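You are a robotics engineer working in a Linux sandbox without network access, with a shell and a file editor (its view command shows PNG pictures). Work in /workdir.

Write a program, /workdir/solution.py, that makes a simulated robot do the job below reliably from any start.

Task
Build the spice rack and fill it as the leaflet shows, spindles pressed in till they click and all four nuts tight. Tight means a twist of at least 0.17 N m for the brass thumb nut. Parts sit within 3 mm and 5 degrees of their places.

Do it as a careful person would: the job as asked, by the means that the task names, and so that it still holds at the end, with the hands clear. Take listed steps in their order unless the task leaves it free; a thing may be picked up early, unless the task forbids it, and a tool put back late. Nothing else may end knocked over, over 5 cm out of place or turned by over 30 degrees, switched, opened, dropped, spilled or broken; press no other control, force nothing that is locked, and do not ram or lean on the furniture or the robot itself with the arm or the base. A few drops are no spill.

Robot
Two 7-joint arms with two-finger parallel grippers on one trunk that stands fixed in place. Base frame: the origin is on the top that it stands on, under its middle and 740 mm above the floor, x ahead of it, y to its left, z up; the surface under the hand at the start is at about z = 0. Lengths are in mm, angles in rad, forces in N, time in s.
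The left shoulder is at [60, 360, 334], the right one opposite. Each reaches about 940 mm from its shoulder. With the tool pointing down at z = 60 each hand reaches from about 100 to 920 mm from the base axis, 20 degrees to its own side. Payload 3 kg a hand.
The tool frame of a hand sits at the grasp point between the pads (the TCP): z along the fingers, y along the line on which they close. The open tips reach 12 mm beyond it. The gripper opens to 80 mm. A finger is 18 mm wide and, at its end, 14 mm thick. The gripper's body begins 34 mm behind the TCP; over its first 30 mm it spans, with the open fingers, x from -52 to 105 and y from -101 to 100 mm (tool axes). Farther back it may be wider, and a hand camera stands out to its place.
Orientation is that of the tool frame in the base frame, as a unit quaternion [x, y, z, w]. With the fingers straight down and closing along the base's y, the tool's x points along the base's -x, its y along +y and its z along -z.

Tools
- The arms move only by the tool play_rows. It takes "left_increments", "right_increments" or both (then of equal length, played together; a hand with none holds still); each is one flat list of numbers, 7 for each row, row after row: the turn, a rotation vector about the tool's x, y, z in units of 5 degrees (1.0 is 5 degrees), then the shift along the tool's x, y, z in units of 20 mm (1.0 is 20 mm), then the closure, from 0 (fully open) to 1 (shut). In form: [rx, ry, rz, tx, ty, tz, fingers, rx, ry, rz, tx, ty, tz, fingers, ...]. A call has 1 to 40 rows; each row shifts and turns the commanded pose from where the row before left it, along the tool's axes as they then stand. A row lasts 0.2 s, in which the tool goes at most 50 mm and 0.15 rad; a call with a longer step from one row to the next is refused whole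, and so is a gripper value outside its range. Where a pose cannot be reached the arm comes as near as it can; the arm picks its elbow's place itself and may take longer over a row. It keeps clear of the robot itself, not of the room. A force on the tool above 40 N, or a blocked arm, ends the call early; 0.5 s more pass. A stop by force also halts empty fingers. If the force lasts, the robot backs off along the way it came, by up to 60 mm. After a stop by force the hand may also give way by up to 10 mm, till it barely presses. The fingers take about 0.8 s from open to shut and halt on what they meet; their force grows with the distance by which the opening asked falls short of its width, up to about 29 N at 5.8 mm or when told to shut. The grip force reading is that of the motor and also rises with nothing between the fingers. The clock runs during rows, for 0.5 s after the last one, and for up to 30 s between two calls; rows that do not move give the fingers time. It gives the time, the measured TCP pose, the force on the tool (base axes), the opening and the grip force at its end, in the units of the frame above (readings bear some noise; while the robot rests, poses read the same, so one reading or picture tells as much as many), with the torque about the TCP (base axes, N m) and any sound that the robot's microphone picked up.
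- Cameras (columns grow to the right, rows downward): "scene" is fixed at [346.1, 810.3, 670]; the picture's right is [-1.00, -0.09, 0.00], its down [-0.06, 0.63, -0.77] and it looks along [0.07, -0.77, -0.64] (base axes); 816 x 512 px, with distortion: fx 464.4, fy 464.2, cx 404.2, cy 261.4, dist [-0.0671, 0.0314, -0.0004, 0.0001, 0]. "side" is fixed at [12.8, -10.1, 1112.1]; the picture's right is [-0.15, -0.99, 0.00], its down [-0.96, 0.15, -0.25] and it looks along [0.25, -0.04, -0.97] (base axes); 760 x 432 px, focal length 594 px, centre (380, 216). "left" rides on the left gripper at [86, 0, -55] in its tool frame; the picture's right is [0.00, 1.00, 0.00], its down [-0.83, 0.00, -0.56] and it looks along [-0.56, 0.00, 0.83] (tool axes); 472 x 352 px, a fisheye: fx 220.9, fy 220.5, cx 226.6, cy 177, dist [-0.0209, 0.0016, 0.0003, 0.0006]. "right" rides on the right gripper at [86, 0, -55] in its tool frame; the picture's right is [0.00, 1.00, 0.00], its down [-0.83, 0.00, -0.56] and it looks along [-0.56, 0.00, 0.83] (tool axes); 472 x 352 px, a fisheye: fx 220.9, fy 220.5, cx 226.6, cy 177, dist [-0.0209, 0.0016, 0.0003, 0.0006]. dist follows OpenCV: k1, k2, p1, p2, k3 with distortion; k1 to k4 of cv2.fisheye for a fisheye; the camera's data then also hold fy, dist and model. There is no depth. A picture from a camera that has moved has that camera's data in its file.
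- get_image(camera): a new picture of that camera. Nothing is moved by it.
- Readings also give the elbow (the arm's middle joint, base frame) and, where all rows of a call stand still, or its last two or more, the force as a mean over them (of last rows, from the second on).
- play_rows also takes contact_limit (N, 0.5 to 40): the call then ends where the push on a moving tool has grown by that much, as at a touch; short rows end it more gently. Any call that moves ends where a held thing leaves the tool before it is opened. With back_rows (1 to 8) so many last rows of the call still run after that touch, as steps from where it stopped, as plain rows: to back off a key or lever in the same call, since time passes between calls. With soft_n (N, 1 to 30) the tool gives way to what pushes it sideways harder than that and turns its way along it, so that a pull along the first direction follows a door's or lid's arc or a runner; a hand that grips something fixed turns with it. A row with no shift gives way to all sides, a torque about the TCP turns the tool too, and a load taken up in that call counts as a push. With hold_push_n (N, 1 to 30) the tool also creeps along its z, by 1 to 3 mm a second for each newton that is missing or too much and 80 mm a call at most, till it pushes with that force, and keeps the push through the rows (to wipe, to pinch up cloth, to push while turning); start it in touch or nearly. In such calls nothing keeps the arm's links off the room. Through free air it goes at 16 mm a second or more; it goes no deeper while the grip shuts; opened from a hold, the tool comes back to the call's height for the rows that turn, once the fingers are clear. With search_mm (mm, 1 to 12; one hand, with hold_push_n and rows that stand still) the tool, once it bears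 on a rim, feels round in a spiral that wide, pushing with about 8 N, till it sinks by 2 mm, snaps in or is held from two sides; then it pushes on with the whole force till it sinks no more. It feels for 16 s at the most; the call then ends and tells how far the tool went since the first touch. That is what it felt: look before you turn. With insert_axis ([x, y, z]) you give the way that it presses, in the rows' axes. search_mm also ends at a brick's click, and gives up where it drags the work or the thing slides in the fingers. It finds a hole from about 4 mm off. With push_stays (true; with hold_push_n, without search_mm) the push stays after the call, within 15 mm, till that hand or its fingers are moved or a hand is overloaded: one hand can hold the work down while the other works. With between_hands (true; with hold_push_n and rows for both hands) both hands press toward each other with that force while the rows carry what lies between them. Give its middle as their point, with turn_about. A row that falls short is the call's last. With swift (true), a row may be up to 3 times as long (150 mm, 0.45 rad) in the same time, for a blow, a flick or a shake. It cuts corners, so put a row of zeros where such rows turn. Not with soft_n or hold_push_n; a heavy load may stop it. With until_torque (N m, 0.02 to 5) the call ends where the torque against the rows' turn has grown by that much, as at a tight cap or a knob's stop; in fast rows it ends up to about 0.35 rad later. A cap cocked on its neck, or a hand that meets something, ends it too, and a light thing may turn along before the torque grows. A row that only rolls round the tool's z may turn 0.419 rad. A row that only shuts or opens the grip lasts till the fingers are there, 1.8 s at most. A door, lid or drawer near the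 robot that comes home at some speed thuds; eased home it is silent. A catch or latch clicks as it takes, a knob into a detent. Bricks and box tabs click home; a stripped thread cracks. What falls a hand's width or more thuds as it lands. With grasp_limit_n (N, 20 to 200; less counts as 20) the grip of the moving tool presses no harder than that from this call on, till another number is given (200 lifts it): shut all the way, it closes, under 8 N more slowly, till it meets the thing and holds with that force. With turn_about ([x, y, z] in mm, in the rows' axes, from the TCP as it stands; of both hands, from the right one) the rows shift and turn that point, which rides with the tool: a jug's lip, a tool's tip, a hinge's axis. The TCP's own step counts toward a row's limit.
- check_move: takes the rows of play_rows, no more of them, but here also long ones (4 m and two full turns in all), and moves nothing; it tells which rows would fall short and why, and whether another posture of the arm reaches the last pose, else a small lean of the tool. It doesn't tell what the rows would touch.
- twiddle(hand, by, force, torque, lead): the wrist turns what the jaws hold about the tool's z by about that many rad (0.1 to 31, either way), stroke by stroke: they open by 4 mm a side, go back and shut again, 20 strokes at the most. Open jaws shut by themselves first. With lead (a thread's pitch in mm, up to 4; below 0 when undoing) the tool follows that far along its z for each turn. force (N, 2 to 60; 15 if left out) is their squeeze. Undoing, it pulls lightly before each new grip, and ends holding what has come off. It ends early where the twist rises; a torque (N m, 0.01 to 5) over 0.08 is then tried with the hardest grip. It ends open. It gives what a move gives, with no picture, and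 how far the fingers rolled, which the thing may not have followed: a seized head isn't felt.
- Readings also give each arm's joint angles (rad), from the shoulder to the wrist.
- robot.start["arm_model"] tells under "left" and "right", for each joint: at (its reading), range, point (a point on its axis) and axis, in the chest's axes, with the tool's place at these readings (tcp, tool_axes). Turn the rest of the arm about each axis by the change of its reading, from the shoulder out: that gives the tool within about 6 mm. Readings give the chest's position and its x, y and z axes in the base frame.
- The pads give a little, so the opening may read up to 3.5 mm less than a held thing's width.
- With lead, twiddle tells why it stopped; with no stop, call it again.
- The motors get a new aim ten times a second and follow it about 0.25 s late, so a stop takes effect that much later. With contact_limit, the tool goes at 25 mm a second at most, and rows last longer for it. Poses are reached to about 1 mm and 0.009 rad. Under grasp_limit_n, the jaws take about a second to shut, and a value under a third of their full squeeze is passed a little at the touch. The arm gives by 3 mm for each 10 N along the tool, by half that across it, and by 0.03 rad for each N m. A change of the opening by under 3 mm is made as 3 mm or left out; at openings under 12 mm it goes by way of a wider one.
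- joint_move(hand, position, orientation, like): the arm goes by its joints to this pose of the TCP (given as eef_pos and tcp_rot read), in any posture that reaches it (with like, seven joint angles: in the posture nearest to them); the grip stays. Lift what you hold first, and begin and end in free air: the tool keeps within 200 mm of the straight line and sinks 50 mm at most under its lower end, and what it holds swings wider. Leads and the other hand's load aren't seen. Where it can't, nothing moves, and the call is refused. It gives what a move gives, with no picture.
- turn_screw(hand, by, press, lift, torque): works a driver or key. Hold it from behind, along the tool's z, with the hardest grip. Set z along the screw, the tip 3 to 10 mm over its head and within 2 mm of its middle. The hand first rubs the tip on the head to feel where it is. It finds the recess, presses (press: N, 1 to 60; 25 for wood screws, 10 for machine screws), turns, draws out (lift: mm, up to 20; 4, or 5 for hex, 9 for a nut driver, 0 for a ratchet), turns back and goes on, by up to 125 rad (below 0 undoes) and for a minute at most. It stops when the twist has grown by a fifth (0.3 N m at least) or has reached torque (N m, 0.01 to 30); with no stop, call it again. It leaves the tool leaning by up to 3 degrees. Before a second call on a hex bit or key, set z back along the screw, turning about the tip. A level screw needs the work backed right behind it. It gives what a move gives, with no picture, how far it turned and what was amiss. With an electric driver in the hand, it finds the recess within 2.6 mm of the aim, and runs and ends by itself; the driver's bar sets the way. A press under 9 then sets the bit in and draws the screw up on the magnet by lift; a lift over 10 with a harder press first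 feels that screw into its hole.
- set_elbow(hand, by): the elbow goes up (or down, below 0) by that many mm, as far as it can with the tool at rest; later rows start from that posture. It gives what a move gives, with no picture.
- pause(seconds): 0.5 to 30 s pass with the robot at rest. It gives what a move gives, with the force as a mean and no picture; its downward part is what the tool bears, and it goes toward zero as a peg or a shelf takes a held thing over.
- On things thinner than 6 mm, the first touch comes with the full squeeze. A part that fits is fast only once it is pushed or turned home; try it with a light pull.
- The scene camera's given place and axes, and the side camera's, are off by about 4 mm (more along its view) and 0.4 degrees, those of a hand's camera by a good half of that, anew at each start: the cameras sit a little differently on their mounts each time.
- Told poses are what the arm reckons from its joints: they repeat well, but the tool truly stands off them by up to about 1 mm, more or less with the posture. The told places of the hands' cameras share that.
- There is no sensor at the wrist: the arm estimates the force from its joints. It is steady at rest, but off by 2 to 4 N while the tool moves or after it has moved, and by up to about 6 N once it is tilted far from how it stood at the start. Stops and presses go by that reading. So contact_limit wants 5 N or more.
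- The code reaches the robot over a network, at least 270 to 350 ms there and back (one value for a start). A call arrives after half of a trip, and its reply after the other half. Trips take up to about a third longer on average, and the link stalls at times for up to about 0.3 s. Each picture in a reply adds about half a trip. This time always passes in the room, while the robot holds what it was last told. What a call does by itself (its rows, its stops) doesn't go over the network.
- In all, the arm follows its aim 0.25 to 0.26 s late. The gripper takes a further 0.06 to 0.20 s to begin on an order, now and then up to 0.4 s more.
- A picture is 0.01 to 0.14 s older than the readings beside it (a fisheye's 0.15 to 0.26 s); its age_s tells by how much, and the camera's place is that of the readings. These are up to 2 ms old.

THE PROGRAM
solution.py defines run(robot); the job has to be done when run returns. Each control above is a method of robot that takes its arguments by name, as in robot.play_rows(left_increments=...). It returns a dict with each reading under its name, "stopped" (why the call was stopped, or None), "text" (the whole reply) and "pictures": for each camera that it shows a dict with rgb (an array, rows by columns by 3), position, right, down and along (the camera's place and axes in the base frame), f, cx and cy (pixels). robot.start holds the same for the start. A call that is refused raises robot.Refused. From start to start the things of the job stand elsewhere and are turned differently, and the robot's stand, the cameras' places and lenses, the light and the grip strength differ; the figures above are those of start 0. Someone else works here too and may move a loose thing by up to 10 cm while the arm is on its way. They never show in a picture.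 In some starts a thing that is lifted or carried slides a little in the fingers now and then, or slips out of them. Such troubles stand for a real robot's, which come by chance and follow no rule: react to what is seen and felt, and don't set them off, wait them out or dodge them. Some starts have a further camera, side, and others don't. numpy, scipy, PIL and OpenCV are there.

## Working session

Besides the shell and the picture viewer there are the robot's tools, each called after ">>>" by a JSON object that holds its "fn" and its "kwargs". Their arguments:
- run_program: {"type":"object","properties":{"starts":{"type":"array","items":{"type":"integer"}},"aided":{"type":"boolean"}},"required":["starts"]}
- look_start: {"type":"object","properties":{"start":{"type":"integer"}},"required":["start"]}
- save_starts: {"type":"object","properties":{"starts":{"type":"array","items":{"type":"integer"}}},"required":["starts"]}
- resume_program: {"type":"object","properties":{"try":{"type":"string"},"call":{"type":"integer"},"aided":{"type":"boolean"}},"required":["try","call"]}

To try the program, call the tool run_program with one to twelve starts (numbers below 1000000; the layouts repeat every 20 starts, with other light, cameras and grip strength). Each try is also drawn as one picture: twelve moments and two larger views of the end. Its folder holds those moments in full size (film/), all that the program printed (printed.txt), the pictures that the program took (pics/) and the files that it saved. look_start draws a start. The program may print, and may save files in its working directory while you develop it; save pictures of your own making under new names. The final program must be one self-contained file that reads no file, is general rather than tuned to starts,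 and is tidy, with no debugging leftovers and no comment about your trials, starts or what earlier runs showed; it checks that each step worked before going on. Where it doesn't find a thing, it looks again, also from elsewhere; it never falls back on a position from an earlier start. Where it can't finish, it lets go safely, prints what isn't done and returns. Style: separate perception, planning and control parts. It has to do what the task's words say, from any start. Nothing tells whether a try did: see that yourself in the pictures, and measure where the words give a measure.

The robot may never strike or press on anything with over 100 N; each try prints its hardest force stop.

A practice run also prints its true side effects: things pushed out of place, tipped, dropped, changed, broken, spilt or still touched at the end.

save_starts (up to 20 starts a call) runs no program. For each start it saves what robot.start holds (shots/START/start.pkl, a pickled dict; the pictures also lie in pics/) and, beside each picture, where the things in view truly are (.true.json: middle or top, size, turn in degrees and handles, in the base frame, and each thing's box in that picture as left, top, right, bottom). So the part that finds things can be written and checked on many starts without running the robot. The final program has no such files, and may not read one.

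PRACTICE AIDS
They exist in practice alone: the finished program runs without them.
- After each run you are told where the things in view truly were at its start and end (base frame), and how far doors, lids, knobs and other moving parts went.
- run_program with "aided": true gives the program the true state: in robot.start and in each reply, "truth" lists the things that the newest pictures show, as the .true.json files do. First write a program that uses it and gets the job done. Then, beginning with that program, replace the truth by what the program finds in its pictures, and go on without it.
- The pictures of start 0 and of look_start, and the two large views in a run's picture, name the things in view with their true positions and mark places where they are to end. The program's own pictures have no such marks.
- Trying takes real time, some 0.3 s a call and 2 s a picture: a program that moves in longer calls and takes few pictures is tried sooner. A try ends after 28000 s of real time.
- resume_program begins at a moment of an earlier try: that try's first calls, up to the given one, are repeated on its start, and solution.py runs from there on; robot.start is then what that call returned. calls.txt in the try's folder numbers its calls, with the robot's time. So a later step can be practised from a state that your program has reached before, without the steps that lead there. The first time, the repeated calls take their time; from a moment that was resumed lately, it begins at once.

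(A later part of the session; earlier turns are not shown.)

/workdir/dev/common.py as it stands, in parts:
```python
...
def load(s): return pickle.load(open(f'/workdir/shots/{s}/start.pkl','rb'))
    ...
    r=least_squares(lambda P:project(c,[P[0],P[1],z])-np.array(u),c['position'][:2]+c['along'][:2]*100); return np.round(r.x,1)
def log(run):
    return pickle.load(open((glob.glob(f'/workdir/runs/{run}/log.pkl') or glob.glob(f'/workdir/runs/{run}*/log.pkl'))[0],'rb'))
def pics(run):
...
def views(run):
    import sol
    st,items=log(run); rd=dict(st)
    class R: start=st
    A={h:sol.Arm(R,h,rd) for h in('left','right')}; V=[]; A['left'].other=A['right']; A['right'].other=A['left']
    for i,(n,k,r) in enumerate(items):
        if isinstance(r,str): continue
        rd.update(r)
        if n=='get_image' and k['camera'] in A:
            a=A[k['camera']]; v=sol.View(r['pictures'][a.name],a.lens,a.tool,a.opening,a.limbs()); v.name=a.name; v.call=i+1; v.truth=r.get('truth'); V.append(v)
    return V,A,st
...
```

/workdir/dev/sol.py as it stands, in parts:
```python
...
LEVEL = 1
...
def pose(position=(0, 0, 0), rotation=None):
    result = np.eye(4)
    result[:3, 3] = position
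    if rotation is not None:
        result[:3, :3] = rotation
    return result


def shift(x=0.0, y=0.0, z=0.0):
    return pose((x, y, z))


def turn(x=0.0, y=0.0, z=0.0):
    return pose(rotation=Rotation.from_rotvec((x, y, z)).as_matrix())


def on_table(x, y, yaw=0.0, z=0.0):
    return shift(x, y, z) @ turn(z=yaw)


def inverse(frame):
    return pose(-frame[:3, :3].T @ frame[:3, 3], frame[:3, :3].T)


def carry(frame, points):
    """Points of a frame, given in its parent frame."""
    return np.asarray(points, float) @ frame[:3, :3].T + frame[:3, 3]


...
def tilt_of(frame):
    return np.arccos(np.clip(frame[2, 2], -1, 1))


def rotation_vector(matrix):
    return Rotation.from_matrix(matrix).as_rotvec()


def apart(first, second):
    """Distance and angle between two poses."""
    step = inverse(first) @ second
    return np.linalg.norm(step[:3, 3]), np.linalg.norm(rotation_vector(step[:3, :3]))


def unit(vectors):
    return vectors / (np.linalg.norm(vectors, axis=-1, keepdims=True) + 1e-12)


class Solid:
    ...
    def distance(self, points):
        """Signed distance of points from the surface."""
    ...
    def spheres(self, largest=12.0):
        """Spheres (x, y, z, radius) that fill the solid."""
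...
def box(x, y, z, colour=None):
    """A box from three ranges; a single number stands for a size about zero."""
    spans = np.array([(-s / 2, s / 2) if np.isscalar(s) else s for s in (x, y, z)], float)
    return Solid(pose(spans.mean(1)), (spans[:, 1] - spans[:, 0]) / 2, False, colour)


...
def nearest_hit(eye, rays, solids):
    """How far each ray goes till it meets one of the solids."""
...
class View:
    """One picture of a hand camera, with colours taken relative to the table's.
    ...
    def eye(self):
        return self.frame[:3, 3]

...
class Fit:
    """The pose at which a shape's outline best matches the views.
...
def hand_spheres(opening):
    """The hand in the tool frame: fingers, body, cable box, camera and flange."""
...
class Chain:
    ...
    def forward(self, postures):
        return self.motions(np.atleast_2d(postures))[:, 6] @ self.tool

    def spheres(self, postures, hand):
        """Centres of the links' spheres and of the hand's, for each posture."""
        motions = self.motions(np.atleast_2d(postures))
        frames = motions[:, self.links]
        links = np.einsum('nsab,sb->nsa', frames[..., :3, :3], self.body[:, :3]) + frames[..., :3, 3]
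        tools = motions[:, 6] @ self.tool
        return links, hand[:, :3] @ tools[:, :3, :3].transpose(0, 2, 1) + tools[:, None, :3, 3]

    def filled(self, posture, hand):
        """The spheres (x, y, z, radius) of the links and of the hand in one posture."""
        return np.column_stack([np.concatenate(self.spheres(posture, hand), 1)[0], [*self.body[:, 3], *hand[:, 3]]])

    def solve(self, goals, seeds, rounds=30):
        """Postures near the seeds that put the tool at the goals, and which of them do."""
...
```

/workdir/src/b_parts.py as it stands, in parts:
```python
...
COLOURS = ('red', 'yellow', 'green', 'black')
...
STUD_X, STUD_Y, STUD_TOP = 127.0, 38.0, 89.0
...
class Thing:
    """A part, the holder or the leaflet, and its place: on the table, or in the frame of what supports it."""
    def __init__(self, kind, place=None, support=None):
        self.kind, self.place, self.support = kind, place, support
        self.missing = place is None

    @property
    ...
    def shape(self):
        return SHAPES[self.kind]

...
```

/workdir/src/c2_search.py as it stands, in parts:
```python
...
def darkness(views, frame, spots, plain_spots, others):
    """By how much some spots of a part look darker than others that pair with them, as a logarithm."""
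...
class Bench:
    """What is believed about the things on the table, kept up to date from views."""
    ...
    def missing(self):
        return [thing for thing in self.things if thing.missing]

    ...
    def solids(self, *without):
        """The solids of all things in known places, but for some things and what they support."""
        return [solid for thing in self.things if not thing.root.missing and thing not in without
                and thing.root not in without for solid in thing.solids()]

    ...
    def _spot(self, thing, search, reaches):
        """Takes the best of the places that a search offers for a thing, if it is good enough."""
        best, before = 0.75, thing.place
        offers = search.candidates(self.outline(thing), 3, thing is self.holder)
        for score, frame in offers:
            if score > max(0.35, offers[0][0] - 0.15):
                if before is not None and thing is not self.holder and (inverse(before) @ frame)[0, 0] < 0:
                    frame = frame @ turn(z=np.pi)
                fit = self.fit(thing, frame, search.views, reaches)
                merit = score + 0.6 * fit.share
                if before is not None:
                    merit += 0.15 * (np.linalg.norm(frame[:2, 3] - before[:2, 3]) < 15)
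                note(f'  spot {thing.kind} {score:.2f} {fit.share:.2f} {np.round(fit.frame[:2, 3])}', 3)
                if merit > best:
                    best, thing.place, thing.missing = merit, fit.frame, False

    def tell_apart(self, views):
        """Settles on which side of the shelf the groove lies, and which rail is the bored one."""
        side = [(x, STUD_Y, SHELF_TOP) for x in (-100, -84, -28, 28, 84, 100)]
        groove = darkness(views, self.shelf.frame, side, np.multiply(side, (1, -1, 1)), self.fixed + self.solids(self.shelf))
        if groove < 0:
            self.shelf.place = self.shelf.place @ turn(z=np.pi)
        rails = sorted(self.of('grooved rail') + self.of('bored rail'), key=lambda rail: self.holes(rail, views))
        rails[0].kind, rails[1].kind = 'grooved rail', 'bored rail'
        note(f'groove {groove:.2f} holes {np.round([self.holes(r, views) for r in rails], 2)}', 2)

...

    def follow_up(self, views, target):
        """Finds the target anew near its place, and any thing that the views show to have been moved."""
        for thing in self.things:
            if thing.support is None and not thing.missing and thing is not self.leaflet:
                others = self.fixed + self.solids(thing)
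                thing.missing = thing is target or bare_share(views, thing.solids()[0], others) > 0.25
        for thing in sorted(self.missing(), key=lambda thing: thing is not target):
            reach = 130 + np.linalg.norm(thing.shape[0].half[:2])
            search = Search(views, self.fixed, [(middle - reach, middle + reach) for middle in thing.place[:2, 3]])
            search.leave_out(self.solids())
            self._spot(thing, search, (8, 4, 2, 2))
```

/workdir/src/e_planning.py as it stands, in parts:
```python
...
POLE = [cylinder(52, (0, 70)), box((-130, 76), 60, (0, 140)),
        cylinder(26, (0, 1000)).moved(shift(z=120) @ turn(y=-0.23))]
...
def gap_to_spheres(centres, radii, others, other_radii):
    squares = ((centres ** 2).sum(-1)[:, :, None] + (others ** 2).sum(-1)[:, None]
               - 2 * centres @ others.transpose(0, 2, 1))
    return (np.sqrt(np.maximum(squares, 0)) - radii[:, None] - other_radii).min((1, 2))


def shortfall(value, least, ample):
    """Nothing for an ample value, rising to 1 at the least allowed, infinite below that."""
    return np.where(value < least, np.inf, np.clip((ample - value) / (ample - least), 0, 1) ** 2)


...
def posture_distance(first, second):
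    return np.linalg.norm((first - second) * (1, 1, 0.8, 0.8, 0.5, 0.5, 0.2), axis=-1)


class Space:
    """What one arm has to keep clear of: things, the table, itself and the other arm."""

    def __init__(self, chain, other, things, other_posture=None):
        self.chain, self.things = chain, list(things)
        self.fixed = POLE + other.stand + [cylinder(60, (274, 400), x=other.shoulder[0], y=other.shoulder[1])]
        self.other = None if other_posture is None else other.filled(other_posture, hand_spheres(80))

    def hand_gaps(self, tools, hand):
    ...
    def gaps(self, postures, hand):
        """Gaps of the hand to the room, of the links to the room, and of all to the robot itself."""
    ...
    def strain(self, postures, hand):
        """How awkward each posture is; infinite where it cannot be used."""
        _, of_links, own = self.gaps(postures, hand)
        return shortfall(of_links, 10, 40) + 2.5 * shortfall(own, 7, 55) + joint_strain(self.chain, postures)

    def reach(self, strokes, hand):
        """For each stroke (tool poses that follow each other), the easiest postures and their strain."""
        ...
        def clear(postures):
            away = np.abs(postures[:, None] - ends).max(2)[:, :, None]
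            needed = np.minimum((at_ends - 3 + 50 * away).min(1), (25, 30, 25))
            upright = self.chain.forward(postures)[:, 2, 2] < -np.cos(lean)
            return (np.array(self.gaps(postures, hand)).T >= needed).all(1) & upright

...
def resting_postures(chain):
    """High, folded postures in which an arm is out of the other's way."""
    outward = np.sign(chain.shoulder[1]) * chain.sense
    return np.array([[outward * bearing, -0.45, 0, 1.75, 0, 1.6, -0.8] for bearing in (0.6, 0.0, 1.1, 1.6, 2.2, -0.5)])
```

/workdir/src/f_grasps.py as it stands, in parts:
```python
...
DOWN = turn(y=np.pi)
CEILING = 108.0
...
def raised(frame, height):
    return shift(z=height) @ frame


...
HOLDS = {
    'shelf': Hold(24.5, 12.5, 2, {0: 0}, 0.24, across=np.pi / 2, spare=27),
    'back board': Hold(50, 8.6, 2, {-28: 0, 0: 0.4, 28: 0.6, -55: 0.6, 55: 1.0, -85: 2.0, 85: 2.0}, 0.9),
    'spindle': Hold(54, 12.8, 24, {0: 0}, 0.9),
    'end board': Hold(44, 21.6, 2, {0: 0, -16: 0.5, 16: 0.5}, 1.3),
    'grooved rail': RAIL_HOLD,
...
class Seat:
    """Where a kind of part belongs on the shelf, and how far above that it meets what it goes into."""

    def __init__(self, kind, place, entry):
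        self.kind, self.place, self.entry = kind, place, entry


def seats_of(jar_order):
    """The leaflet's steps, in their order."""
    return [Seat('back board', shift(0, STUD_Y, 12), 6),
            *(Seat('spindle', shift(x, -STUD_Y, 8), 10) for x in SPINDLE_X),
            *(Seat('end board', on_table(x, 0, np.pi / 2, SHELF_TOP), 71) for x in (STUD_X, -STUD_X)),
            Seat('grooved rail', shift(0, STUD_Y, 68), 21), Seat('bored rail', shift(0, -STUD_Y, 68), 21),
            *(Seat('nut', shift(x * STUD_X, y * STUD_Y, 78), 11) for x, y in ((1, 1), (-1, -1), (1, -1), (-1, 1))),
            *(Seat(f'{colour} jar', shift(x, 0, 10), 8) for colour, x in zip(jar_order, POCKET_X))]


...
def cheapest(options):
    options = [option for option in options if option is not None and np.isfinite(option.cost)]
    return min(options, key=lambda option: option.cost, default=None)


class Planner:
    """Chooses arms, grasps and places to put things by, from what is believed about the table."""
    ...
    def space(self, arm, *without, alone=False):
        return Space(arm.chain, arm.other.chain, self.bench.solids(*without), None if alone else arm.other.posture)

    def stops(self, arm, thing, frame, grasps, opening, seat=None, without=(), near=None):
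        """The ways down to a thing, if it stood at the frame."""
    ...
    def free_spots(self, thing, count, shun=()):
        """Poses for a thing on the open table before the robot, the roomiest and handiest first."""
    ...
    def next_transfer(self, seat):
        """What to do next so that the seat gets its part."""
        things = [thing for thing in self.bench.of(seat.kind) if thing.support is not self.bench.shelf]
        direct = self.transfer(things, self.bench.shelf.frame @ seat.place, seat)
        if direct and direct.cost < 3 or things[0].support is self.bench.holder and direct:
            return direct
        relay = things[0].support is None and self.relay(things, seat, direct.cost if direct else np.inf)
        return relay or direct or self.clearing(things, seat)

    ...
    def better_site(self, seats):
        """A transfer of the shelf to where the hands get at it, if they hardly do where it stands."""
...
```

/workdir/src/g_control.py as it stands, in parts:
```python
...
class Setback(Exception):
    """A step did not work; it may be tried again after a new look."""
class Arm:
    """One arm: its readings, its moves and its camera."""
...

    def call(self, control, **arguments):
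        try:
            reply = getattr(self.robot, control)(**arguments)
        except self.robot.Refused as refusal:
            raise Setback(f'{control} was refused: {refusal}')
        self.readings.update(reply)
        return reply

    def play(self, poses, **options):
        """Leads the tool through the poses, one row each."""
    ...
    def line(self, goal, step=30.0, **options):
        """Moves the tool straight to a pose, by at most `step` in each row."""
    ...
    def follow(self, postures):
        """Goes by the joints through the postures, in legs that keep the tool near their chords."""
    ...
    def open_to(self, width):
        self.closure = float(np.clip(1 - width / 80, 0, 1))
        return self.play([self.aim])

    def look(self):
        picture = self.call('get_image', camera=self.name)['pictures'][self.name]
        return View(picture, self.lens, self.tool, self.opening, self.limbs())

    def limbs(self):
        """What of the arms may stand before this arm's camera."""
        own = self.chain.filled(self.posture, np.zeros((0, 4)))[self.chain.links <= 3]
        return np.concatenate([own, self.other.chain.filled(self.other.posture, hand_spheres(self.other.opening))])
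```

```bash
cd /workdir; python3 - <<'E'
s=open('src/b_parts.py').read()
s=s.replace("        self.missing = place is None\n","        self.missing, self.fitted = place is None, False\n")
open('src/b_parts.py','w').write(s)

s=open('src/e_planning.py').read()
s=s.replace('''    def __init__(self, chain, other, things, other_posture=None):
        self.chain, self.things = chain, list(things)
''','''    def __init__(self, chain, other, things, other_spheres=None):
        self.chain, self.things, self.other = chain, list(things), other_spheres
''')
s=s.replace('''        self.other = None if other_posture is None else other.filled(other_posture, hand_spheres(80))
''','')
open('src/e_planning.py','w').write(s)

s=open('src/f_grasps.py').read()
s=s.replace("None if alone else arm.other.posture)","None if alone else arm.other.body())")
s=s.replace("if thing.support is not self.bench.shelf]","if not thing.fitted]")
s+='''
    def hemmed_in(self, seats):
        """A transfer that takes a part away from where the growing rack would shut it in."""
        bench = self.bench
        loose = bench.loose()
        for thing in loose:
            if bench.shelf.solids()[0].distance(thing.frame[:3, 3]) < 140:
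                hold = HOLDS[thing.kind]
                rack = [Thing(seat.kind, seat.place, bench.shelf) for seat in seats[:[s.kind for s in seats].index(thing.kind)]]
                bench.things += rack
                later = min(stop.cost + extra for arm in self.arms for extra, stop in zip(
                    hold.costs, self.stops(arm, thing, thing.frame, hold.grasps, hold.wide, None, loose)))
                del bench.things[-len(rack):]
                if later > 3.5:
                    best = cheapest(self.transfer([thing], spot) for spot in self.free_spots(thing, 2))
                    if best and best.cost < later - 1:
                        return best
        return None


# ======================================================================================================
# Planning: travel and places to look from
# ======================================================================================================

UNSEEN = [box((-100, 800), 2000, (0, 130)), box((440, 800), 2000, (0, 270))]
LOOKOUTS = [[(170, 50), (400, 90), (400, 330), (350, 560), (130, 650)],
            [(280, -40), (470, 200), (280, 220), (300, 430), (480, 470), (240, 660), (0, 620)]]
LOOKOUT_HEIGHT = 420.0


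class Navigator:
    """Finds routes for the arms, and postures from which to look."""

    def __init__(self, bench):
        self.bench = bench

    def space(self, arm):
        unseen = UNSEEN if self.bench.leaflet.missing else []
        return Space(arm.chain, arm.other.chain, self.bench.solids() + unseen, arm.other.body())

    def route(self, arm, goal):
        """Keeps above the height of all parts wherever the two ends allow it."""
        space, hand = self.space(arm), arm.hand()
        lowest = (arm.chain.spheres([arm.posture, goal], hand)[1][..., 2] - hand[:, 3]).min()
        if lowest > CEILING - 18:
            space.things.append(box((-200, 800), 2000, (0, CEILING - 25)))
        return space.route(arm.posture, goal, hand) or self.space(arm).route(arm.posture, goal, hand, seed=1)

    def ways_aside(self, arm, postures, hand):
        """Postures for the other arm that leave room for these, the best first; none if there is room."""
        def room(spheres):
            return min(gap_to_spheres(*spheres_of, spheres[None, :, :3], spheres[:, 3]).min(), 90)

        other = arm.other
        spheres_of = np.concatenate(arm.chain.spheres(postures, hand), 1), np.append(arm.chain.body[:, 3], hand[:, 3])
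        rests = resting_postures(other.chain)
        rooms = np.array([room(other.chain.filled(rest, other.hand())) for rest in rests])
        if other.tool[2, 3] > 380 and room(other.body()) > rooms.max() - 8:
            return []
        return rests[np.argsort(4 * np.arange(len(rests)) - rooms)]

    def lookout(self, arm, x, y):
        """A posture that has the camera look straight down from high above a spot, or None."""
        heading = np.arctan2(y - arm.chain.shoulder[1], x - arm.chain.shoulder[0])
        turns = np.array([0, 0.8, -0.8])
        tools = [[on_table(x, y, heading + np.pi / 2 + angle, LOOKOUT_HEIGHT) @ turn(x=np.pi) @ inverse(arm.lens.seat)]
                 for angle in turns]
        postures, strains = self.space(arm).reach(tools, arm.hand())
        best = (strains + np.abs(turns)).argmin()
        return postures[best, 0] if np.isfinite(strains[best]) else None

    def _ease(self, space, postures, hand):
        return space.strain(postures, hand) + 2 * shortfall(space.gaps(postures, hand)[0], 10, 20)

    def round_of(self, arm, frame):
        """Four postures above a thing that differ only by the wrist's turn."""
        space, hand, chain = self.space(arm), arm.hand(), arm.chain
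        space.other = None
        heading = np.arctan2(*(frame[:2, 3] - chain.shoulder[:2])[::-1])
        choices = np.array(list(itertools.product((0, 70, -70), (0, 70, -70), (0, 0.3, -0.3, 0.55))))
        tools = [[on_table(*frame[:2, 3], heading, 160 + 60 * abs(tilt)) @ shift(x, y) @ DOWN @ turn(y=tilt)] for x, y, tilt in choices]
        postures, strains = space.reach(tools, hand)
        rounds = np.repeat(postures, 4, 1)
        rounds[..., 6] = (chain.low[6] + chain.high[6]) / 2 + np.array([-2.2, -0.75, 0.75, 2.2])
        costs = strains + self._ease(space, rounds.reshape(-1, 7), hand).reshape(-1, 4).max(1) + np.abs(choices) @ (0.01, 0.01, 2)
        return rounds[costs.argmin()] if np.isfinite(costs.min()) else []

    def side_view(self, arm, posture, target):
        """A posture near the given one from which the camera sees a point from another side, or None."""
        space, chain = self.space(arm), arm.chain
        choices = np.array(list(itertools.product((1.57, -1.57, 1.05, -1.05, 2.1, -2.1), (0, 60))))
        tools = np.array([raised(chain.forward(posture)[0], height) @ turn(z=angle) for angle, height in choices])
        seeds = posture + np.outer(choices[:, 0], np.eye(7)[6]) * np.sign(chain.axes[6] @ chain.tool[:3, 2])
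        postures, reached = chain.solve(tools, np.clip(seeds, chain.low, chain.high))
        eyes = (tools @ arm.lens.seat)[:, :3, 3]
        hidden = [nearest_hit(eye, unit(target - eye)[None], space.things)[0] < np.linalg.norm(target - eye) - 30 for eye in eyes]
        costs = (self._ease(space, postures, arm.hand()) + np.abs(np.abs(choices[:, 0]) - 1.57) + choices[:, 1] / 200
                 + 0.15 * posture_distance(postures, arm.posture) + 1.5 * np.array(hidden) + np.where(reached, 0, np.inf))
        return postures[costs.argmin()] if np.isfinite(costs.min()) else None
'''
open('src/f_grasps.py','w').write(s)

s=open('src/g_control.py').read()
s=s.replace('''        self.other = None
''','''        self.other, self.load, self.sounds = None, None, []
''')
s=s.replace('''    def call(self, control''','''    def hand(self):
        """The hand and what it holds, as spheres in the tool frame."""
        return np.concatenate([hand_spheres(self.opening)] + [solid.spheres() for solid in self.held()])

    def held(self):
        return self.load.solids() if self.load else []

    def body(self):
        return self.chain.filled(self.posture, self.hand())

    def call(self, control''')
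s=s.replace('''        self.readings.update(reply)
''','''        self.readings.update(reply)
        self.sounds.append(str(reply.get('heard') or ''))
''')
old=s[s.index("        return View(picture"):]
s=s.replace(old,'''        own = self.body()[:(self.chain.links <= 3).sum()]
        return View(picture, self.lens, self.tool, self.opening, np.concatenate([own, self.other.body()]), self.held())

    def downward(self):
        """The way down in the axes of the commanded pose."""
        return (-self.aim[2, :3]).tolist()

    def feel_in(self, push, radius):
        """Feels round in a spiral for the hole that the held thing rests beside."""
        reply = self.play([self.aim] * 2, hold_push_n=push, search_mm=radius, insert_axis=self.downward())
        self.aim = self.tool
        return reply

    def twiddle(self, by, torque, **options):
        """Turns what stands between the jaws, and tells whether the twist rose to the torque."""
        reply = self.call('twiddle', hand=self.name, by=by, torque=torque, **options)
        self.aim, self.closure = self.tool, 1 - self.opening / 80
        if reply['stopped'] and 'twist' not in reply['stopped']:
            raise Setback(f'the turning was stopped: {reply["stopped"]}')
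        return bool(reply['stopped']), abs(float(reply.get('fingers rolled') or 0))
''')
open('src/g_control.py','w').write(s)

s=open('dev/common.py').read()
s=s.replace("a.opening,a.limbs());","a.opening,np.concatenate([a.body()[:(a.chain.links<=3).sum()],a.other.body()]));")
open('dev/common.py','w').write(s)
E
cat > src/h_job.py <<'E'


# ======================================================================================================
# The job
# ======================================================================================================

ATTEMPTS = 7
IN_HAND = (5, 0.5, 5, 0.5, 8, 0.5)
RUN_DOWN_TORQUE, FINAL_TORQUE = 0.12, 0.25


class Changed(Setback):
    """The table is not as the plan took it to be."""


class Job:
    """Carries out the leaflet's steps and checks each of them."""

    def __init__(self, robot):
        readings = dict(robot.start)
        self.arms = left, right = [Arm(robot, name, readings) for name in ('left', 'right')]
        left.other, right.other = right, left
        self.bench = Bench(POLE + left.chain.stand + right.chain.stand)
        self.planner, self.navigator = Planner(self.arms, self.bench), Navigator(self.bench)
        self.seats, self.filled = seats_of(COLOURS), {}

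    # Getting about and looking

    def go(self, arm, posture):
        if np.abs(arm.posture - posture).max() > 0.01:
            route = self.navigator.route(arm, posture)
            if route is None:
                raise Setback(f'the {arm.name} arm finds no way')
            arm.follow(route)

    def make_way(self, arm, postures):
        for rest in self.navigator.ways_aside(arm, postures, arm.hand()):
            route = self.navigator.route(arm.other, rest)
            if route is not None:
                return arm.other.follow(route)

    def view_from(self, arm, posture):
        """The view from a posture, in a list that is empty if the arm cannot get there."""
        route = None if posture is None else self.navigator.route(arm, posture)
        if route is None:
            return []
        arm.follow(route)
        return [arm.look()]

    def look_round(self, arm, stop, target):
        """Looks at a point from the side, and then from above the stop, where the arm stays."""
        views = self.view_from(arm, self.navigator.side_view(arm, stop.postures[0], target))
        self.go(arm, stop.postures[0])
        return views + [arm.look()]

    def survey(self):
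        """Looks over the table from above, and from further places as long as something is missing."""
        views = []
        for spots in LOOKOUTS:
            for arm in self.arms:
                side = np.sign(arm.chain.shoulder[1])
                self.make_way(arm, [resting_postures(arm.chain)[5]])
                for x, y in spots:
                    views += self.view_from(arm, self.navigator.lookout(arm, x, side * y))
            self.bench.take_stock(views)
            if not self.bench.missing():
                return views
        raise Setback('not found: ' + ', '.join(thing.kind for thing in self.bench.missing()))

    def get_bearings(self):
        """Finds everything, and learns from the shelf how each hand's camera truly sits."""
        bench = self.bench
        for arm in self.arms:
            arm.line(raised(arm.tool, max(LOOKOUT_HEIGHT - arm.tool[2, 3], 0)), 45)
        views = self.survey()
        close = []
        for arm in self.arms[::-1]:
            postures = self.navigator.round_of(arm, bench.shelf.frame)
            if len(postures):
                self.make_way(arm, postures)
                own = [view for posture in postures for view in self.view_from(arm, posture)]
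                self.relocate(own, bench.shelf)
                fit = bench.fit(bench.shelf, bench.shelf.frame, own, (10, 6, 3, 2, 2), calibrate=len(own) > 2)
                note(f'calibrated {arm.name} {np.round(fit.values[6:], 1)} {fit.share:.2f}', 2)
                bench.shelf.place = fit.frame
                close += own
        for thing in bench.loose() + [bench.holder]:
            fit = bench.fit(thing, thing.frame, views, (3, 2))
            if fit.share > 0.5:
                thing.place = fit.frame
        bench.tell_apart(close or views, views)
        self.seats = seats_of(bench.jar_order)

    def relocate(self, views, target):
        """Brings the bench up to date from the views; the target has to be among what is found."""
        before = {thing: thing.place for thing in self.bench.things if thing.support is None}
        self.bench.follow_up(views, target)
        if self.bench.missing():
            raise Changed(f'the {self.bench.missing()[0].kind} is not where it was')
        return [thing for thing, place in before.items() if np.linalg.norm(place[:3, 3] - thing.place[:3, 3]) > 12
                or apart(place, thing.place)[1] > 0.12 and not thing.shape[0].is_round]

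    # Taking up and setting down

    def take(self, transfer):
        arm, thing, hold = transfer.arm, transfer.thing, HOLDS[transfer.thing.kind]
        self.make_way(arm, [*transfer.start.postures, *transfer.end.postures])
        if abs(arm.opening - hold.wide) > 3:
            arm.open_to(hold.wide)
        variant = inverse(thing.frame) @ transfer.start.frame
        views = self.look_round(arm, transfer.start, (transfer.start.frame @ transfer.grasp)[:3, 3])
        moved = self.relocate(views, thing.root)
        if moved:
            raise Changed(f'the {moved[0].kind} has been moved')
        self.bench.examine(thing, views)
        tool = thing.frame @ variant @ transfer.grasp
        arm.line(raised(tool, 26))
        reply = arm.line(tool, 10, contact_limit=12)
        if reply['stopped'] and apart(tool, arm.tool)[0] > 3:
            raise Setback(f'the fingers met something above the {thing.kind}')
        arm.open_to(0)
        miss = inverse(arm.tool) @ tool
        note(f'  grip {arm.opening:.1f} miss {np.round(miss[:3, 3], 1)}', 3)
        if abs(arm.opening - hold.width) > 3:
            raise Setback(f'the jaws did not close on the {thing.kind}')
        self.bench.things.remove(thing)
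        thing.place = shift(miss[0, 3], 0, miss[2, 3]) @ turn(y=rotation_vector(miss[:3, :3])[1]) @ inverse(transfer.grasp)
        thing.support, arm.load = None, thing
        lift = np.subtract(*arm.chain.forward(transfer.start.postures)[:, 2, 3])
        arm.line(raised(arm.aim, 20), 6)
        arm.line(raised(arm.aim, lift - 20), 20)
        self.check_grip(arm)

    def check_grip(self, arm):
        """Gives up a load that has left the jaws."""
        if arm.load and arm.opening < HOLDS[arm.load.kind].width - 5:
            thing, arm.load = arm.load, None
            thing.place, thing.missing = on_table(*(arm.tool @ thing.place)[:2, 3]), True
            self.bench.things.append(thing)
            raise Setback(f'the {thing.kind} slipped out of the jaws')

    def measure_load(self, arm, views):
        """Sees how the held part truly sits in the jaws."""
        thing = arm.load
        others = self.bench.fixed + self.bench.solids()
        still = Fit(thing.shape, thing.place, views, others, np.full(6, 0.02), (2,), np.eye(4), True)
        fit = Fit(thing.shape, thing.place, views, others, IN_HAND, (14, 8, 4, 2, 2), np.eye(4), True)
        note(f'  load {np.round(fit.values[[0, 1, 2, 4]], 1)} doubt {np.round(fit.doubt[[0, 2, 4]], 1)} {still.share:.2f}>{fit.share:.2f} n{fit.count}', 3)
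        if fit.share > still.share + 0.12 and np.linalg.norm(fit.values[[0, 2, 4]]) > 2.5:
            thing.place = fit.frame
            for view in views:
                view.load = arm.held()

    def bring(self, arm, goal, seat=None):
        """Carries the load over its goal and measures there; gives the pose that the part is to take."""
        thing, bench = arm.load, self.bench
        grasp = inverse(thing.place)[None]
        stop = self.planner.stops(arm, thing, goal, grasp, HOLDS[thing.kind].loose, seat, near=arm.posture)[0]
        if not np.isfinite(stop.cost):
            raise Blocked(f'the {thing.kind} cannot be set down as it is held')
        self.make_way(arm, stop.postures)
        variant = inverse(bench.shelf.frame) @ stop.frame if seat else None
        views = self.look_round(arm, stop, raised(stop.frame, seat.entry if seat else 0)[:3, 3])
        self.check_grip(arm)
        self.measure_load(arm, views)
        moved = self.relocate(views, bench.shelf if seat else None)
        if moved:
            raise Changed(f'the {moved[0].kind} has been moved')
        return (bench.shelf.frame @ variant if seat else stop.frame), stop

    def lower(self, arm, frame, entry):
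        """Lets the load down till it bears on something; gives how far above the frame it stands then."""
        tool = frame @ inverse(arm.load.place)
        arm.line(raised(tool, entry + 14))
        arm.line(raised(tool, -4), 5, contact_limit=8)
        self.check_grip(arm)
        note(f'  down {np.round((inverse(frame) @ arm.tool @ arm.load.place)[:3, 3], 1)}', 3)
        return self.height(arm, frame)

    @staticmethod
    def height(arm, frame):
        return (arm.tool @ arm.load.place)[2, 3] - frame[2, 3]

    def let_go(self, arm, frame, support=None):
        thing, arm.load = arm.load, None
        thing.place, thing.support = frame if support is None else inverse(support.frame) @ frame, support
        self.bench.things.append(thing)
        arm.aim = raised(arm.tool, 0.5)
        arm.open_to(HOLDS[thing.kind].loose)
        return thing

    def rise(self, arm, stop):
        arm.line(raised(arm.aim, max(arm.chain.forward(stop.postures[0])[0, 2, 3] - arm.aim[2, 3], 20)), 20)

    def put_by(self, arm, spot):
        """Sets the load down on the table."""
        frame, stop = self.bring(arm, spot)
        if self.lower(arm, frame, 0) > 6:
            self.rise(arm, stop)
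            raise Blocked('the spot on the table is not free')
        self.let_go(arm, frame)
        self.rise(arm, stop)

    # Building

    def insert(self, arm, seat):
        """Puts the load into its seat and makes it fast there."""
        frame, stop = self.bring(arm, self.bench.shelf.frame @ seat.place, seat)
        arm.sounds.clear()
        height = self.lower(arm, frame, seat.entry)
        if height > seat.resting + 2.6:
            arm.feel_in(10, 4)
            if self.height(arm, frame) > seat.resting + 2.6:
                arm.line(raised(arm.aim, -self.height(arm, frame) - 3), 4, contact_limit=8)
            self.check_grip(arm)
            height = self.height(arm, frame)
            note(f'  felt {np.round((inverse(frame) @ arm.tool @ arm.load.place)[:3, 3], 1)}', 2)
        if not -3.5 < height - seat.resting < 2.6 and not (seat.kind == 'spindle' and -3.5 < height < 6):
            self.rise(arm, stop)
            raise Setback(f'the {seat.kind} did not go in')
        if seat.kind == 'spindle':
            self.click_home(arm, frame, stop)
        thing = self.let_go(arm, self.bench.shelf.frame @ seat.place, self.bench.shelf)
        thing.fitted = True
        self.filled[seat] = thing
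        if seat.kind == 'nut':
            self.tighten(arm)
        self.rise(arm, stop)

    def click_home(self, arm, frame, stop):
        for force in (25, 34):
            if not any('snap' in sound or 'click' in sound for sound in arm.sounds):
                arm.line(raised(arm.aim, -self.height(arm, frame) - 12), 2, contact_limit=force)
                note(f'  pushed {self.height(arm, frame):.1f}', 3)
        if not any('snap' in sound or 'click' in sound for sound in arm.sounds):
            self.rise(arm, stop)
            raise Setback('the spindle did not click')

    def tighten(self, arm):
        """Runs down the nut between the jaws and tightens it."""
        middle, rolled = arm.tool[:3, 3], 0.0
        for _ in range(6):
            firm, angle = arm.twiddle(16.0, RUN_DOWN_TORQUE, lead=1.0)
            rolled += angle
            note(f'  nut {rolled:.1f} {np.round(arm.tool[:3, 3] - middle, 1)}', 3)
            if firm:
                break
            arm.line(shift(*np.clip(middle - arm.tool[:3, 3], -3, 3)[:2]) @ arm.aim)
        if not any(arm.twiddle(1.5, FINAL_TORQUE)[0] for _ in range(2)):
            raise Setback('the nut did not come tight')

    def carry_out(self, transfer):
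        note(f'{transfer.thing.kind} by {transfer.arm.name} cost {transfer.cost:.1f} tilt {tilt_of(DOWN @ transfer.grasp):.1f} x {transfer.grasp[0, 3]:.0f}' + ('' if transfer.seat else f' to {np.round(transfer.end.frame[:2, 3])}'), 2)
        self.take(transfer)
        if transfer.seat:
            self.insert(transfer.arm, transfer.seat)
        else:
            self.put_by(transfer.arm, transfer.end.frame)

    def unload(self, arm):
        """Puts the load down on any free spot."""
        for spot in self.planner.free_spots(arm.load, 8):
            try:
                return self.put_by(arm, spot)
            except Blocked:
                continue
        raise Setback(f'there is no place for the {arm.load.kind}')

    def persist(self, step):
        """Repeats a step, getting clear and looking anew after each setback, till it says that it is done."""
        setbacks = 0
        for _ in range(3 * ATTEMPTS):
            try:
                if step():
                    return
            except Setback as setback:
                note(f'SETBACK {setback}', 1)
                setbacks += 0.4 if isinstance(setback, Changed) else 1
                if setbacks >= ATTEMPTS:
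                    raise
                self.get_clear()
        raise Setback('too many moves were needed')

    def get_clear(self):
        for arm in self.arms:
            try:
                self.check_grip(arm)
            except Setback as setback:
                note(f'SETBACK {setback}', 1)
            if not arm.load and arm.closure > 0.95:
                arm.open_to(max(arm.opening + 14, 30))
            hand = arm.hand()
            lowest = (carry(arm.tool, hand[:, :3])[:, 2] - hand[:, 3]).min()
            if lowest < CEILING - 15:
                arm.aim = arm.tool
                arm.line(raised(arm.aim, CEILING - lowest), 15)

    def holder_of_load(self):
        return next((arm for arm in self.arms if arm.load), None)

    def make_room(self):
        """Moves the shelf if the hands cannot work on it, and parts that the rack would shut in."""
        if self.holder_of_load():
            self.unload(self.holder_of_load())
        if self.bench.missing():
            self.survey()
        transfer = not self.resited and self.planner.better_site(self.seats)
        self.resited = not transfer
        transfer = transfer or self.planner.hemmed_in(self.seats)
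        if transfer:
            self.carry_out(transfer)
            self.resited = True
        return not transfer

    def fill(self, seat):
        arm = self.holder_of_load()
        if self.bench.missing():
            self.survey()
        if arm and arm.load.kind == seat.kind:
            try:
                self.insert(arm, seat)
            except Blocked:
                self.unload(arm)
        elif arm:
            self.unload(arm)
        elif seat not in self.filled:
            transfer = self.planner.next_transfer(seat)
            if transfer is None:
                raise Setback(f'no hand gets the {seat.kind} to its place')
            self.carry_out(transfer)
        return seat in self.filled

    def rest(self):
        for arm in self.arms:
            self.go(arm, resting_postures(arm.chain)[0])

    def work(self):
        self.resited = False
        self.persist(lambda: self.get_bearings() or True)
        self.persist(self.make_room)
        for seat in self.seats:
            self.persist(lambda: self.fill(seat))


def run(robot):
    job = Job(robot)
    try:
        job.work()
    except Setback as setback:
        print(f'Stopped, because {setback}.')
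    undone = [seat.kind for seat in job.seats if seat not in job.filled]
    print('Not done: ' + ', '.join(undone) if undone else 'The rack is built and filled.')
    job.get_clear()
    job.rest()
E
python3 - <<'E'
s=open('/workdir/src/h_job.py').read()
s=s.replace('''class Job:
''','''class Blocked(Setback):
    """The load cannot be set down where it was meant to go."""


class Job:
''')
open('/workdir/src/h_job.py','w').write(s)
s=open('/workdir/src/f_grasps.py').read()
s=s.replace('''    """Where a kind of part belongs on the shelf, and how far above that it meets what it goes into."""

    def __init__(self, kind, place, entry):
        self.kind, self.place, self.entry = kind, place, entry
''','''    """Where a kind of part belongs on the shelf.

    `entry` tells how far above that it meets what it goes into, and `resting` how far above that it
    comes to rest before it is pressed or turned home.
    """

    def __init__(self, kind, place, entry, resting=0.0):
        self.kind, self.place, self.entry, self.resting = kind, place, entry, resting
''')
s=s.replace("shift(x, -STUD_Y, 8), 10)","shift(x, -STUD_Y, 8), 10, 3)").replace("y * STUD_Y, 78), 11)","y * STUD_Y, 78), 11, 6)")
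open('/workdir/src/f_grasps.py','w').write(s)
s=open('/workdir/src/c2_search.py').read()
s=s.replace('''    def tell_apart(self, views):
''','''    def tell_apart(self, shelf_views, views):
''').replace("groove = darkness(views, self.shelf.frame","groove = darkness(shelf_views, self.shelf.frame")
s=s.replace('''    def follow_up(self''','''    def examine(self, thing, views):
        """Settles from close by what the look at the whole left open about a part that is to be taken."""
        if thing.kind == 'back board' and thing.support is self.holder:
            fit = Fit(thing.shape, thing.frame, views, self.fixed + self.solids(thing), (6, 0.7, 0, 0, 0, 0.5), pivot=thing.frame)
            note(f'  board {np.round(fit.values[[0, 1, 5]], 1)} {fit.share:.2f}', 3)
            thing.place = inverse(self.holder.frame) @ fit.frame

    def follow_up(self''')
s=s.replace("                if before is not None and thing is not self.holder and (inverse(before) @ frame)[0, 0] < 0:\n","                if before is not None and thing.shape[0].is_round:\n                    frame = pose(frame[:3, 3], before[:3, :3])\n                elif before is not None and thing is not self.holder and (inverse(before) @ frame)[0, 0] < 0:\n")
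s=s.replace("{np.round(fit.frame[:2, 3])}', 3)","{np.round(fit.frame[:2, 3])}' + (f' d {np.round(fit.frame[:2, 3] - before[:2, 3], 1)}' if before is not None else ''), 3)")
open('/workdir/src/c2_search.py','w').write(s)
E
cat > dev/devlog.py <<'E'


class _Log:
    def __init__(s, robot):
        import time, pickle, glob
        s._r = robot; s.start = robot.start; s.Refused = robot.Refused; s.items = []; s.t0 = time.time(); s.n = 0; s.old = []; s.lines = []
        replay = globals().get('REPLAY')
        if replay:
            s.start, items = pickle.load(open(glob.glob(f'/workdir/runs/{replay[0]}/log.pkl')[0], 'rb')); s.old = items[:replay[1]]
        s.quiet = bool(s.old); s.out = open('notes.txt', 'w'); s.keep = open('log.stream', 'wb'); pickle.dump(s.start, s.keep)
    def __getattr__(s, name):
        import pickle
        def f(**k):
            s.n += 1
            try: r = getattr(s._r, name)(**k)
            except s._r.Refused as e:
                pickle.dump((name, k, str(e)), s.keep); note(f'REFUSED {name} {str(e)[:150]}', 3); raise
            pickle.dump((name, k, r if name == 'get_image' else {a: b for a, b in r.items() if a != 'pictures'}), s.keep); s.keep.flush()
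            s.time = r.get('time')
            extra = [l for l in r['text'].split('\n') if l and not l.startswith(('time', 'left_', 'right_', 'chest', 'left joints', 'right joints', 'taken', 'truth', 'stops so far'))]
            if r.get('stopped') and r['stopped'] not in ' '.join(extra): extra.append('stopped: ' + r['stopped'])
            extra = [e for e in extra if 'by as much as was asked' not in e]
            if extra: note(f'    {name}: ' + ' | '.join(extra).replace('the twist at the wrist rose to the torque asked for','torque').replace('the commanded pose now lies on the row\'s line, as far along as the tool got','')[:400], 3)
            return r
        return f


_run = run
def run(robot):
    import time, pickle
    global note
    log = _Log(robot); log.time = 0
    def note(text, level=1):
        log.out.write(f'[{log.n} {log.time or 0:.0f}s] {text}\n'); log.out.flush()
        if level <= LEVEL: print(f'[{log.n}] {text}'[:110])
    states = open('states.stream', 'wb'); follow = Bench.follow_up; stock = Bench.take_stock
    def keep(self, tag, views, target=None):
        pickle.dump((log.n, tag, len(views), self.things.index(target) if target else None, [(t.kind, t.place, t.support and t.support.kind, t.missing, t.fitted) for t in self.things],
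                     [(v.lens.error, [(s.frame, s.half, s.is_round, s.colour) for s in v.load]) for v in views]), states); states.flush()
    def follow_up(self, views, target): keep(self, 'follow', views, target); return follow(self, views, target)
    def take_stock(self, views): stock(self, views); keep(self, 'stock', views)
    Bench.follow_up, Bench.take_stock = follow_up, take_stock
    try: _run(log)
    except Exception:
        import traceback; print(traceback.format_exc()[-700:]); note(traceback.format_exc(), 3)
    print('calls %d sim %.0f real %.0f cpu %.0f' % (log.n, log.time or 0, time.time() - log.t0, time.process_time()))
E
python3 - <<'E'
s=open('/workdir/dev/common.py').read()
s=s.replace("def log(run):\n","""def stream(f):
    out=[]; f=open(f,'rb')
    while True:
        try: out.append(pickle.load(f))
        except Exception: return out
def log(run):
    if os.path.exists(f'/workdir/runs/{run}/log.stream'): o=stream(f'/workdir/runs/{run}/log.stream'); return o[0],o[1:]
""")
open('/workdir/dev/common.py','w').write(s)
E
dev/build.sh devlog; echo ok
```

```text
ok
```

>>> {"fn": "run_program", "kwargs": {"starts": [25]}}

```text
start 25: the program ran to its end; ended at 548 s after 276 calls; force stops 1, the hardest at 44 N; side effects: sr spindle0 is still touched; picture: runs/019_start25/film.png
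truly, at the start (base frame, mm): rack shelf board middle [304.0, -175.0, 45.0], turned 91.0 degrees; end board middle [219.0, 65.0, 25.0], turned -4.0 degrees; end board middle [211.0, -658.0, 25.0], turned 65.0 degrees; bored rail middle [169.0, 200.0, 5.0], turned 2.0 degrees; grooved rail middle [463.0, 222.0, 5.0], turned -10.0 degrees; back board middle [365.0, -500.0, 46.0], turned 16.0 degrees; paprika jar middle [435.0, -293.0, 46.0], turned 48.0 degrees; turmeric jar middle [454.0, 82.0, 46.0], turned -27.0 degrees; oregano jar middle [196.0, -395.0, 46.0], turned -108.0 degrees; pepper jar middle [483.0, -92.0, 46.0], turned 116.0 degrees; gallery spindle middle [304.0, -467.0, 40.0], turned -74.0 degrees; gallery spindle middle [352.0, -454.0, 40.0], turned -74.0 degrees; gallery spindle middle [400.0, -440.0, 40.0], turned -74.0 degrees; brass thumb nut middle [326.0, 96.0, 9.0], turned 74.0 degrees; brass thumb nut middle [368.0, 42.0, 9.0], turned 121.0 degrees; brass thumb nut middle [64.0, 112.0, 9.0], turned 78.0 degrees
truly, at the end (base frame, mm): rack shelf board middle [304.0, -172.0, 45.0], turned 93.0 degrees; end board middle [219.0, 65.0, 25.0], turned -4.0 degrees; end board middle [211.0, -658.0, 25.0], turned 65.0 degrees; bored rail middle [169.0, 200.0, 5.0], turned 2.0 degrees; grooved rail middle [463.0, 222.0, 5.0], turned -10.0 degrees; back board middle [266.0, -173.0, 42.0], turned 93.0 degrees; paprika jar middle [435.0, -293.0, 46.0], turned 48.0 degrees; turmeric jar middle [454.0, 82.0, 46.0], turned -27.0 degrees; oregano jar middle [196.0, -395.0, 46.0], turned -108.0 degrees; pepper jar middle [483.0, -92.0, 46.0], turned 116.0 degrees; gallery spindle middle [415.0, 596.0, 651.0], turned -4.0 degrees; gallery spindle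 middle [342.0, -170.0, 42.0], turned -27.0 degrees; gallery spindle middle [344.0, -226.0, 42.0], turned -42.0 degrees; brass thumb nut middle [326.0, 96.0, 9.0], turned 74.0 degrees; brass thumb nut middle [368.0, 42.0, 9.0], turned 121.0 degrees; brass thumb nut middle [64.0, 112.0, 9.0], turned 78.0 degrees
[62] SETBACK not found: nut
[202] SETBACK the spindle did not click
[214] SETBACK the spindle did not click
[225] SETBACK the spindle did not click
[237] SETBACK the spindle did not click
[248] SETBACK the spindle did not click
[259] SETBACK the spindle did not click
[271] SETBACK the spindle did not click
Stopped, because the spindle did not click.
Not done: spindle, end board, end board, grooved rail, bored rail, nut, nut, nut, nut, red jar, yellow jar, green jar, black jar
calls 276 sim 548 real 342 cpu 76
```

```bash
cd /workdir/runs/019_start25; grep -v "^\[6[0-9] .*spot\|^\[3[0-9] .*spot" notes.txt | sed -n 1,110p | cut -c1-200
```

```text
[26 0s] leaflet 0.85 ('red', 'yellow', 'green', 'black')
[26 0s]   spot red jar 0.80 0.66 [ 436. -295.]
[26 0s]   spot yellow jar 0.90 0.79 [451.  83.]
[26 0s]   spot green jar 0.67 0.45 [ 196. -396.]
[26 0s]   spot black jar 0.70 0.55 [479. -94.]
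[26 0s]   spot shelf 0.83 0.62 [ 307. -177.]
[26 0s]   spot shelf 0.69 0.59 [ 307. -179.]
[26 0s]   spot holder 0.71 0.70 [ 367. -501.]
[26 0s]   spot holder 0.58 0.58 [ 361. -503.]
[26 0s]   spot grooved rail 0.79 0.50 [461. 218.]
[26 0s]   spot grooved rail 0.69 0.43 [482. 214.]
[26 0s]   spot grooved rail 0.68 0.41 [438. 223.]
[26 0s]   spot bored rail 0.66 0.54 [164. 198.]
[26 0s]   spot bored rail 0.59 0.54 [177. 198.]
[26 0s]   spot bored rail 0.55 0.48 [144. 198.]
[26 0s]   spot end board 0.82 0.92 [ 212. -660.]
[26 0s]   spot end board 0.61 0.46 [223.  65.]
[26 0s]   spot nut 0.56 0.61 [364.  42.]
[26 0s]   spot nut 0.54 0.61 [ 430. -166.]
[26 0s]   spot nut 0.47 0.49 [324.  96.]
[26 0s]   spot nut 0.54 0.61 [ 430. -166.]
[26 0s]   spot nut 0.47 0.49 [324.  96.]
[26 0s]   spot nut 0.47 0.49 [324.  96.]
[62 0s] SETBACK not found: nut
[90 0s]   spot nut 0.36 0.68 [ 60. 114.]
[99 0s]   spot shelf 0.85 0.36 [ 305. -177.] d [-1.8 -0.6]
[99 0s]   spot shelf 0.72 0.23 [ 304. -150.] d [-2.3 26.3]
[99 0s]   spot shelf 0.71 0.23 [ 305. -198.] d [ -1.5 -21.4]
[99 0s] calibrated right [ 0.8 -1.7 -4.8  0.4  0.2  0.1 -0.1] 0.92
[111 0s]   spot shelf 0.84 0.49 [ 302. -177.] d [-1.5 -1.6]
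[111 0s]   spot shelf 0.70 0.49 [ 302. -177.] d [-1.5 -1.7]
[111 0s]   spot shelf 0.70 0.48 [ 302. -172.] d [-1.7  3. ]
[111 0s] calibrated left [ 1.6  2.1  1.3 -0.3 -0.1 -0.1 -0.1] 0.94
[111 0s] groove 0.72 holes [0.02 0.5 ]
[111 0s] hardship 0.6
[111 0s] back board by right cost 2.1 tilt 0.2 x 28
[120 0s]   spot holder 0.89 0.97 [ 364. -498.] d [0.2 1.2]
[120 0s]   board [ 0.   0.1 -0. ] 1.00
[123 247s]   grip 8.6 miss [-0.3  0.1  0. ]
[131 0s]   load [-0.5  0.6  1.5  0.9] doubt [4.9 2.9 2.6] 0.00>1.00 n50
[131 0s]   spot shelf 0.81 0.99 [ 304. -175.] d [-0.3 -0.9]
[131 0s]   spot shelf 0.69 0.58 [ 304. -160.] d [-0.6 14.7]
[131 0s]   spot shelf 0.68 1.00 [ 304. -176.] d [-0.3 -1.1]
[133 265s]   down [ 0.5 -0.2  3.6]
[134 282s]     play_rows: the right tool went since the first touch: [1.0, 0.7, -0.5]
[134 282s]   felt [ 0.9 -1.6 -0.7]
[136 286s] spindle by right cost 1.0 tilt 0.2 x 0
[141 0s]   spot holder 0.64 0.83 [ 351. -452.] d [-13.  46.]
[141 0s]   spot holder 0.63 1.00 [ 363. -499.] d [-0.4 -0.3]
[144 300s]   grip 12.6 miss [0.6 0.  0.4]
[152 0s]   load [-1.9  0.1 -0.   0.5] doubt [3.1 1.9 2.7] 0.74>0.90 n40
[152 0s]   spot shelf 0.95 0.92 [ 305. -174.] d [1.1 1.3]
[152 0s]   spot shelf 0.88 0.59 [ 305. -190.] d [  1.5 -14.8]
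[152 0s]   spot shelf 0.86 0.91 [ 305. -174.] d [1.1 1.3]
[154 318s]     play_rows: heard: snap
[154 318s]   down [ 0.  -0.4  0. ]
[156 322s] spindle by right cost 1.1 tilt 0.2 x 0
[161 0s]   spot holder 0.60 0.78 [ 351. -453.] d [-12.4  45.8]
[161 0s]   spot holder 0.59 0.99 [ 364. -499.] d [ 0.2 -0.6]
[164 336s]   grip 12.6 miss [-0.3 -0.1 -0.1]
[172 0s]   load [-1.9  0.1  0.6  0.1] doubt [3.1 1.9 2.7] 0.88>0.95 n39
[172 0s]   spot shelf 0.96 0.88 [ 305. -174.] d [0.2 0. ]
[172 0s]   spot shelf 0.88 0.52 [ 305. -189.] d [  0.5 -14.8]
[172 0s]   spot shelf 0.87 0.88 [ 305. -174.] d [0.2 0.1]
[174 354s]     play_rows: heard: snap
[174 354s]   down [0.2 0.4 0. ]
[176 357s] spindle by left cost 1.4 tilt 0.5 x 0
[186 0s]   spot holder 0.55 0.60 [ 352. -453.] d [-11.3  46.5]
[186 0s]   spot holder 0.55 0.79 [ 365. -499.] d [1.2 0.1]
[189 384s]   grip 12.4 miss [-0.3 -0.4  0.4]
[197 0s]   load [ -2.5   0.2  10.  -11.1] doubt [2.2 1.4 4. ] 0.41>0.85 n55
[197 0s]   spot shelf 0.84 0.68 [ 307. -174.] d [1.6 0.5]
[197 0s]   spot shelf 0.77 0.27 [ 306. -157.] d [ 1.  16.7]
[197 0s]   spot shelf 0.75 0.68 [ 307. -174.] d [1.6 0.5]
[199 402s]   down [-0.7  0.   1.2]
[200 405s]   pushed 1.1
[201 407s]   pushed 0.9
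[202 409s] SETBACK the spindle did not click
[209 0s]   load [-2.5 -0.1  3.  -7.3] doubt [2.6 1.4 3.7] 0.62>0.91 n65
[209 0s]   spot shelf 0.87 0.67 [ 307. -174.] d [-0. -0.]
[209 0s]   spot shelf 0.80 0.68 [ 307. -174.] d [-0.1 -0. ]
[209 0s]   spot shelf 0.79 0.31 [ 306. -157.] d [-0.9 16.5]
[211 425s]   down [-0.6 -0.  -1.1]
[212 427s]   pushed -1.2
[213 429s]     play_rows: stopped in row 6 (left hand): the force on the tool passed its limit at 44 N (the readings are from after the stop); the commanded pose is now the measured one
[213 429s]   pushed -1.7
[214 431s] SETBACK the spindle did not click
[220 0s]   load [-1.8 -0.   2.5 -7.9] doubt [2.8 1.5 3.6] 0.61>0.87 n63
[220 0s]   spot shelf 0.89 0.64 [ 307. -173.] d [0.2 0.2]
[220 0s]   spot shelf 0.84 0.64 [ 307. -173.] d [0.2 0.2]
[220 0s]   spot shelf 0.80 0.35 [ 305. -156.] d [-1.4 17.6]
[222 446s]   down [-0.1  0.1 -3.2]
[223 448s]   pushed -3.5
[224 449s]   pushed -4.4
[225 451s] SETBACK the spindle did not click
[232 0s]   load [-1.3  0.2 -2.4 -4. ] doubt [3.2 3.3 5.3] 0.70>0.91 n54
[232 0s]   spot shelf 0.89 0.66 [ 306. -173.] d [-0.5 -0. ]
[232 0s]   spot shelf 0.85 0.67 [ 306. -173.] d [-0.5  0. ]
[232 0s]   spot shelf 0.80 0.38 [ 305. -156.] d [-2.  17.3]
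[234 467s]   down [ 0.1  0.2 -1.6]
[235 469s]   pushed -1.9
[236 471s]   pushed -5.0
[237 473s] SETBACK the spindle did not click
[243 0s]   load [-2.1  0.1 -3.  -6.1] doubt [3.3 3.2 5.4] 0.55>0.98 n45
[243 0s]   spot shelf 0.90 0.65 [ 306. -173.] d [-0.6  0.5]
[243 0s]   spot shelf 0.84 0.65 [ 306. -173.] d [-0.5  0.5]
[243 0s]   spot shelf 0.80 0.36 [ 304. -156.] d [-2.1 17.9]
[245 488s]   down [ 0.3  0.  -1.7]
[246 490s]   pushed -1.9
[247 492s]   pushed -4.9
```

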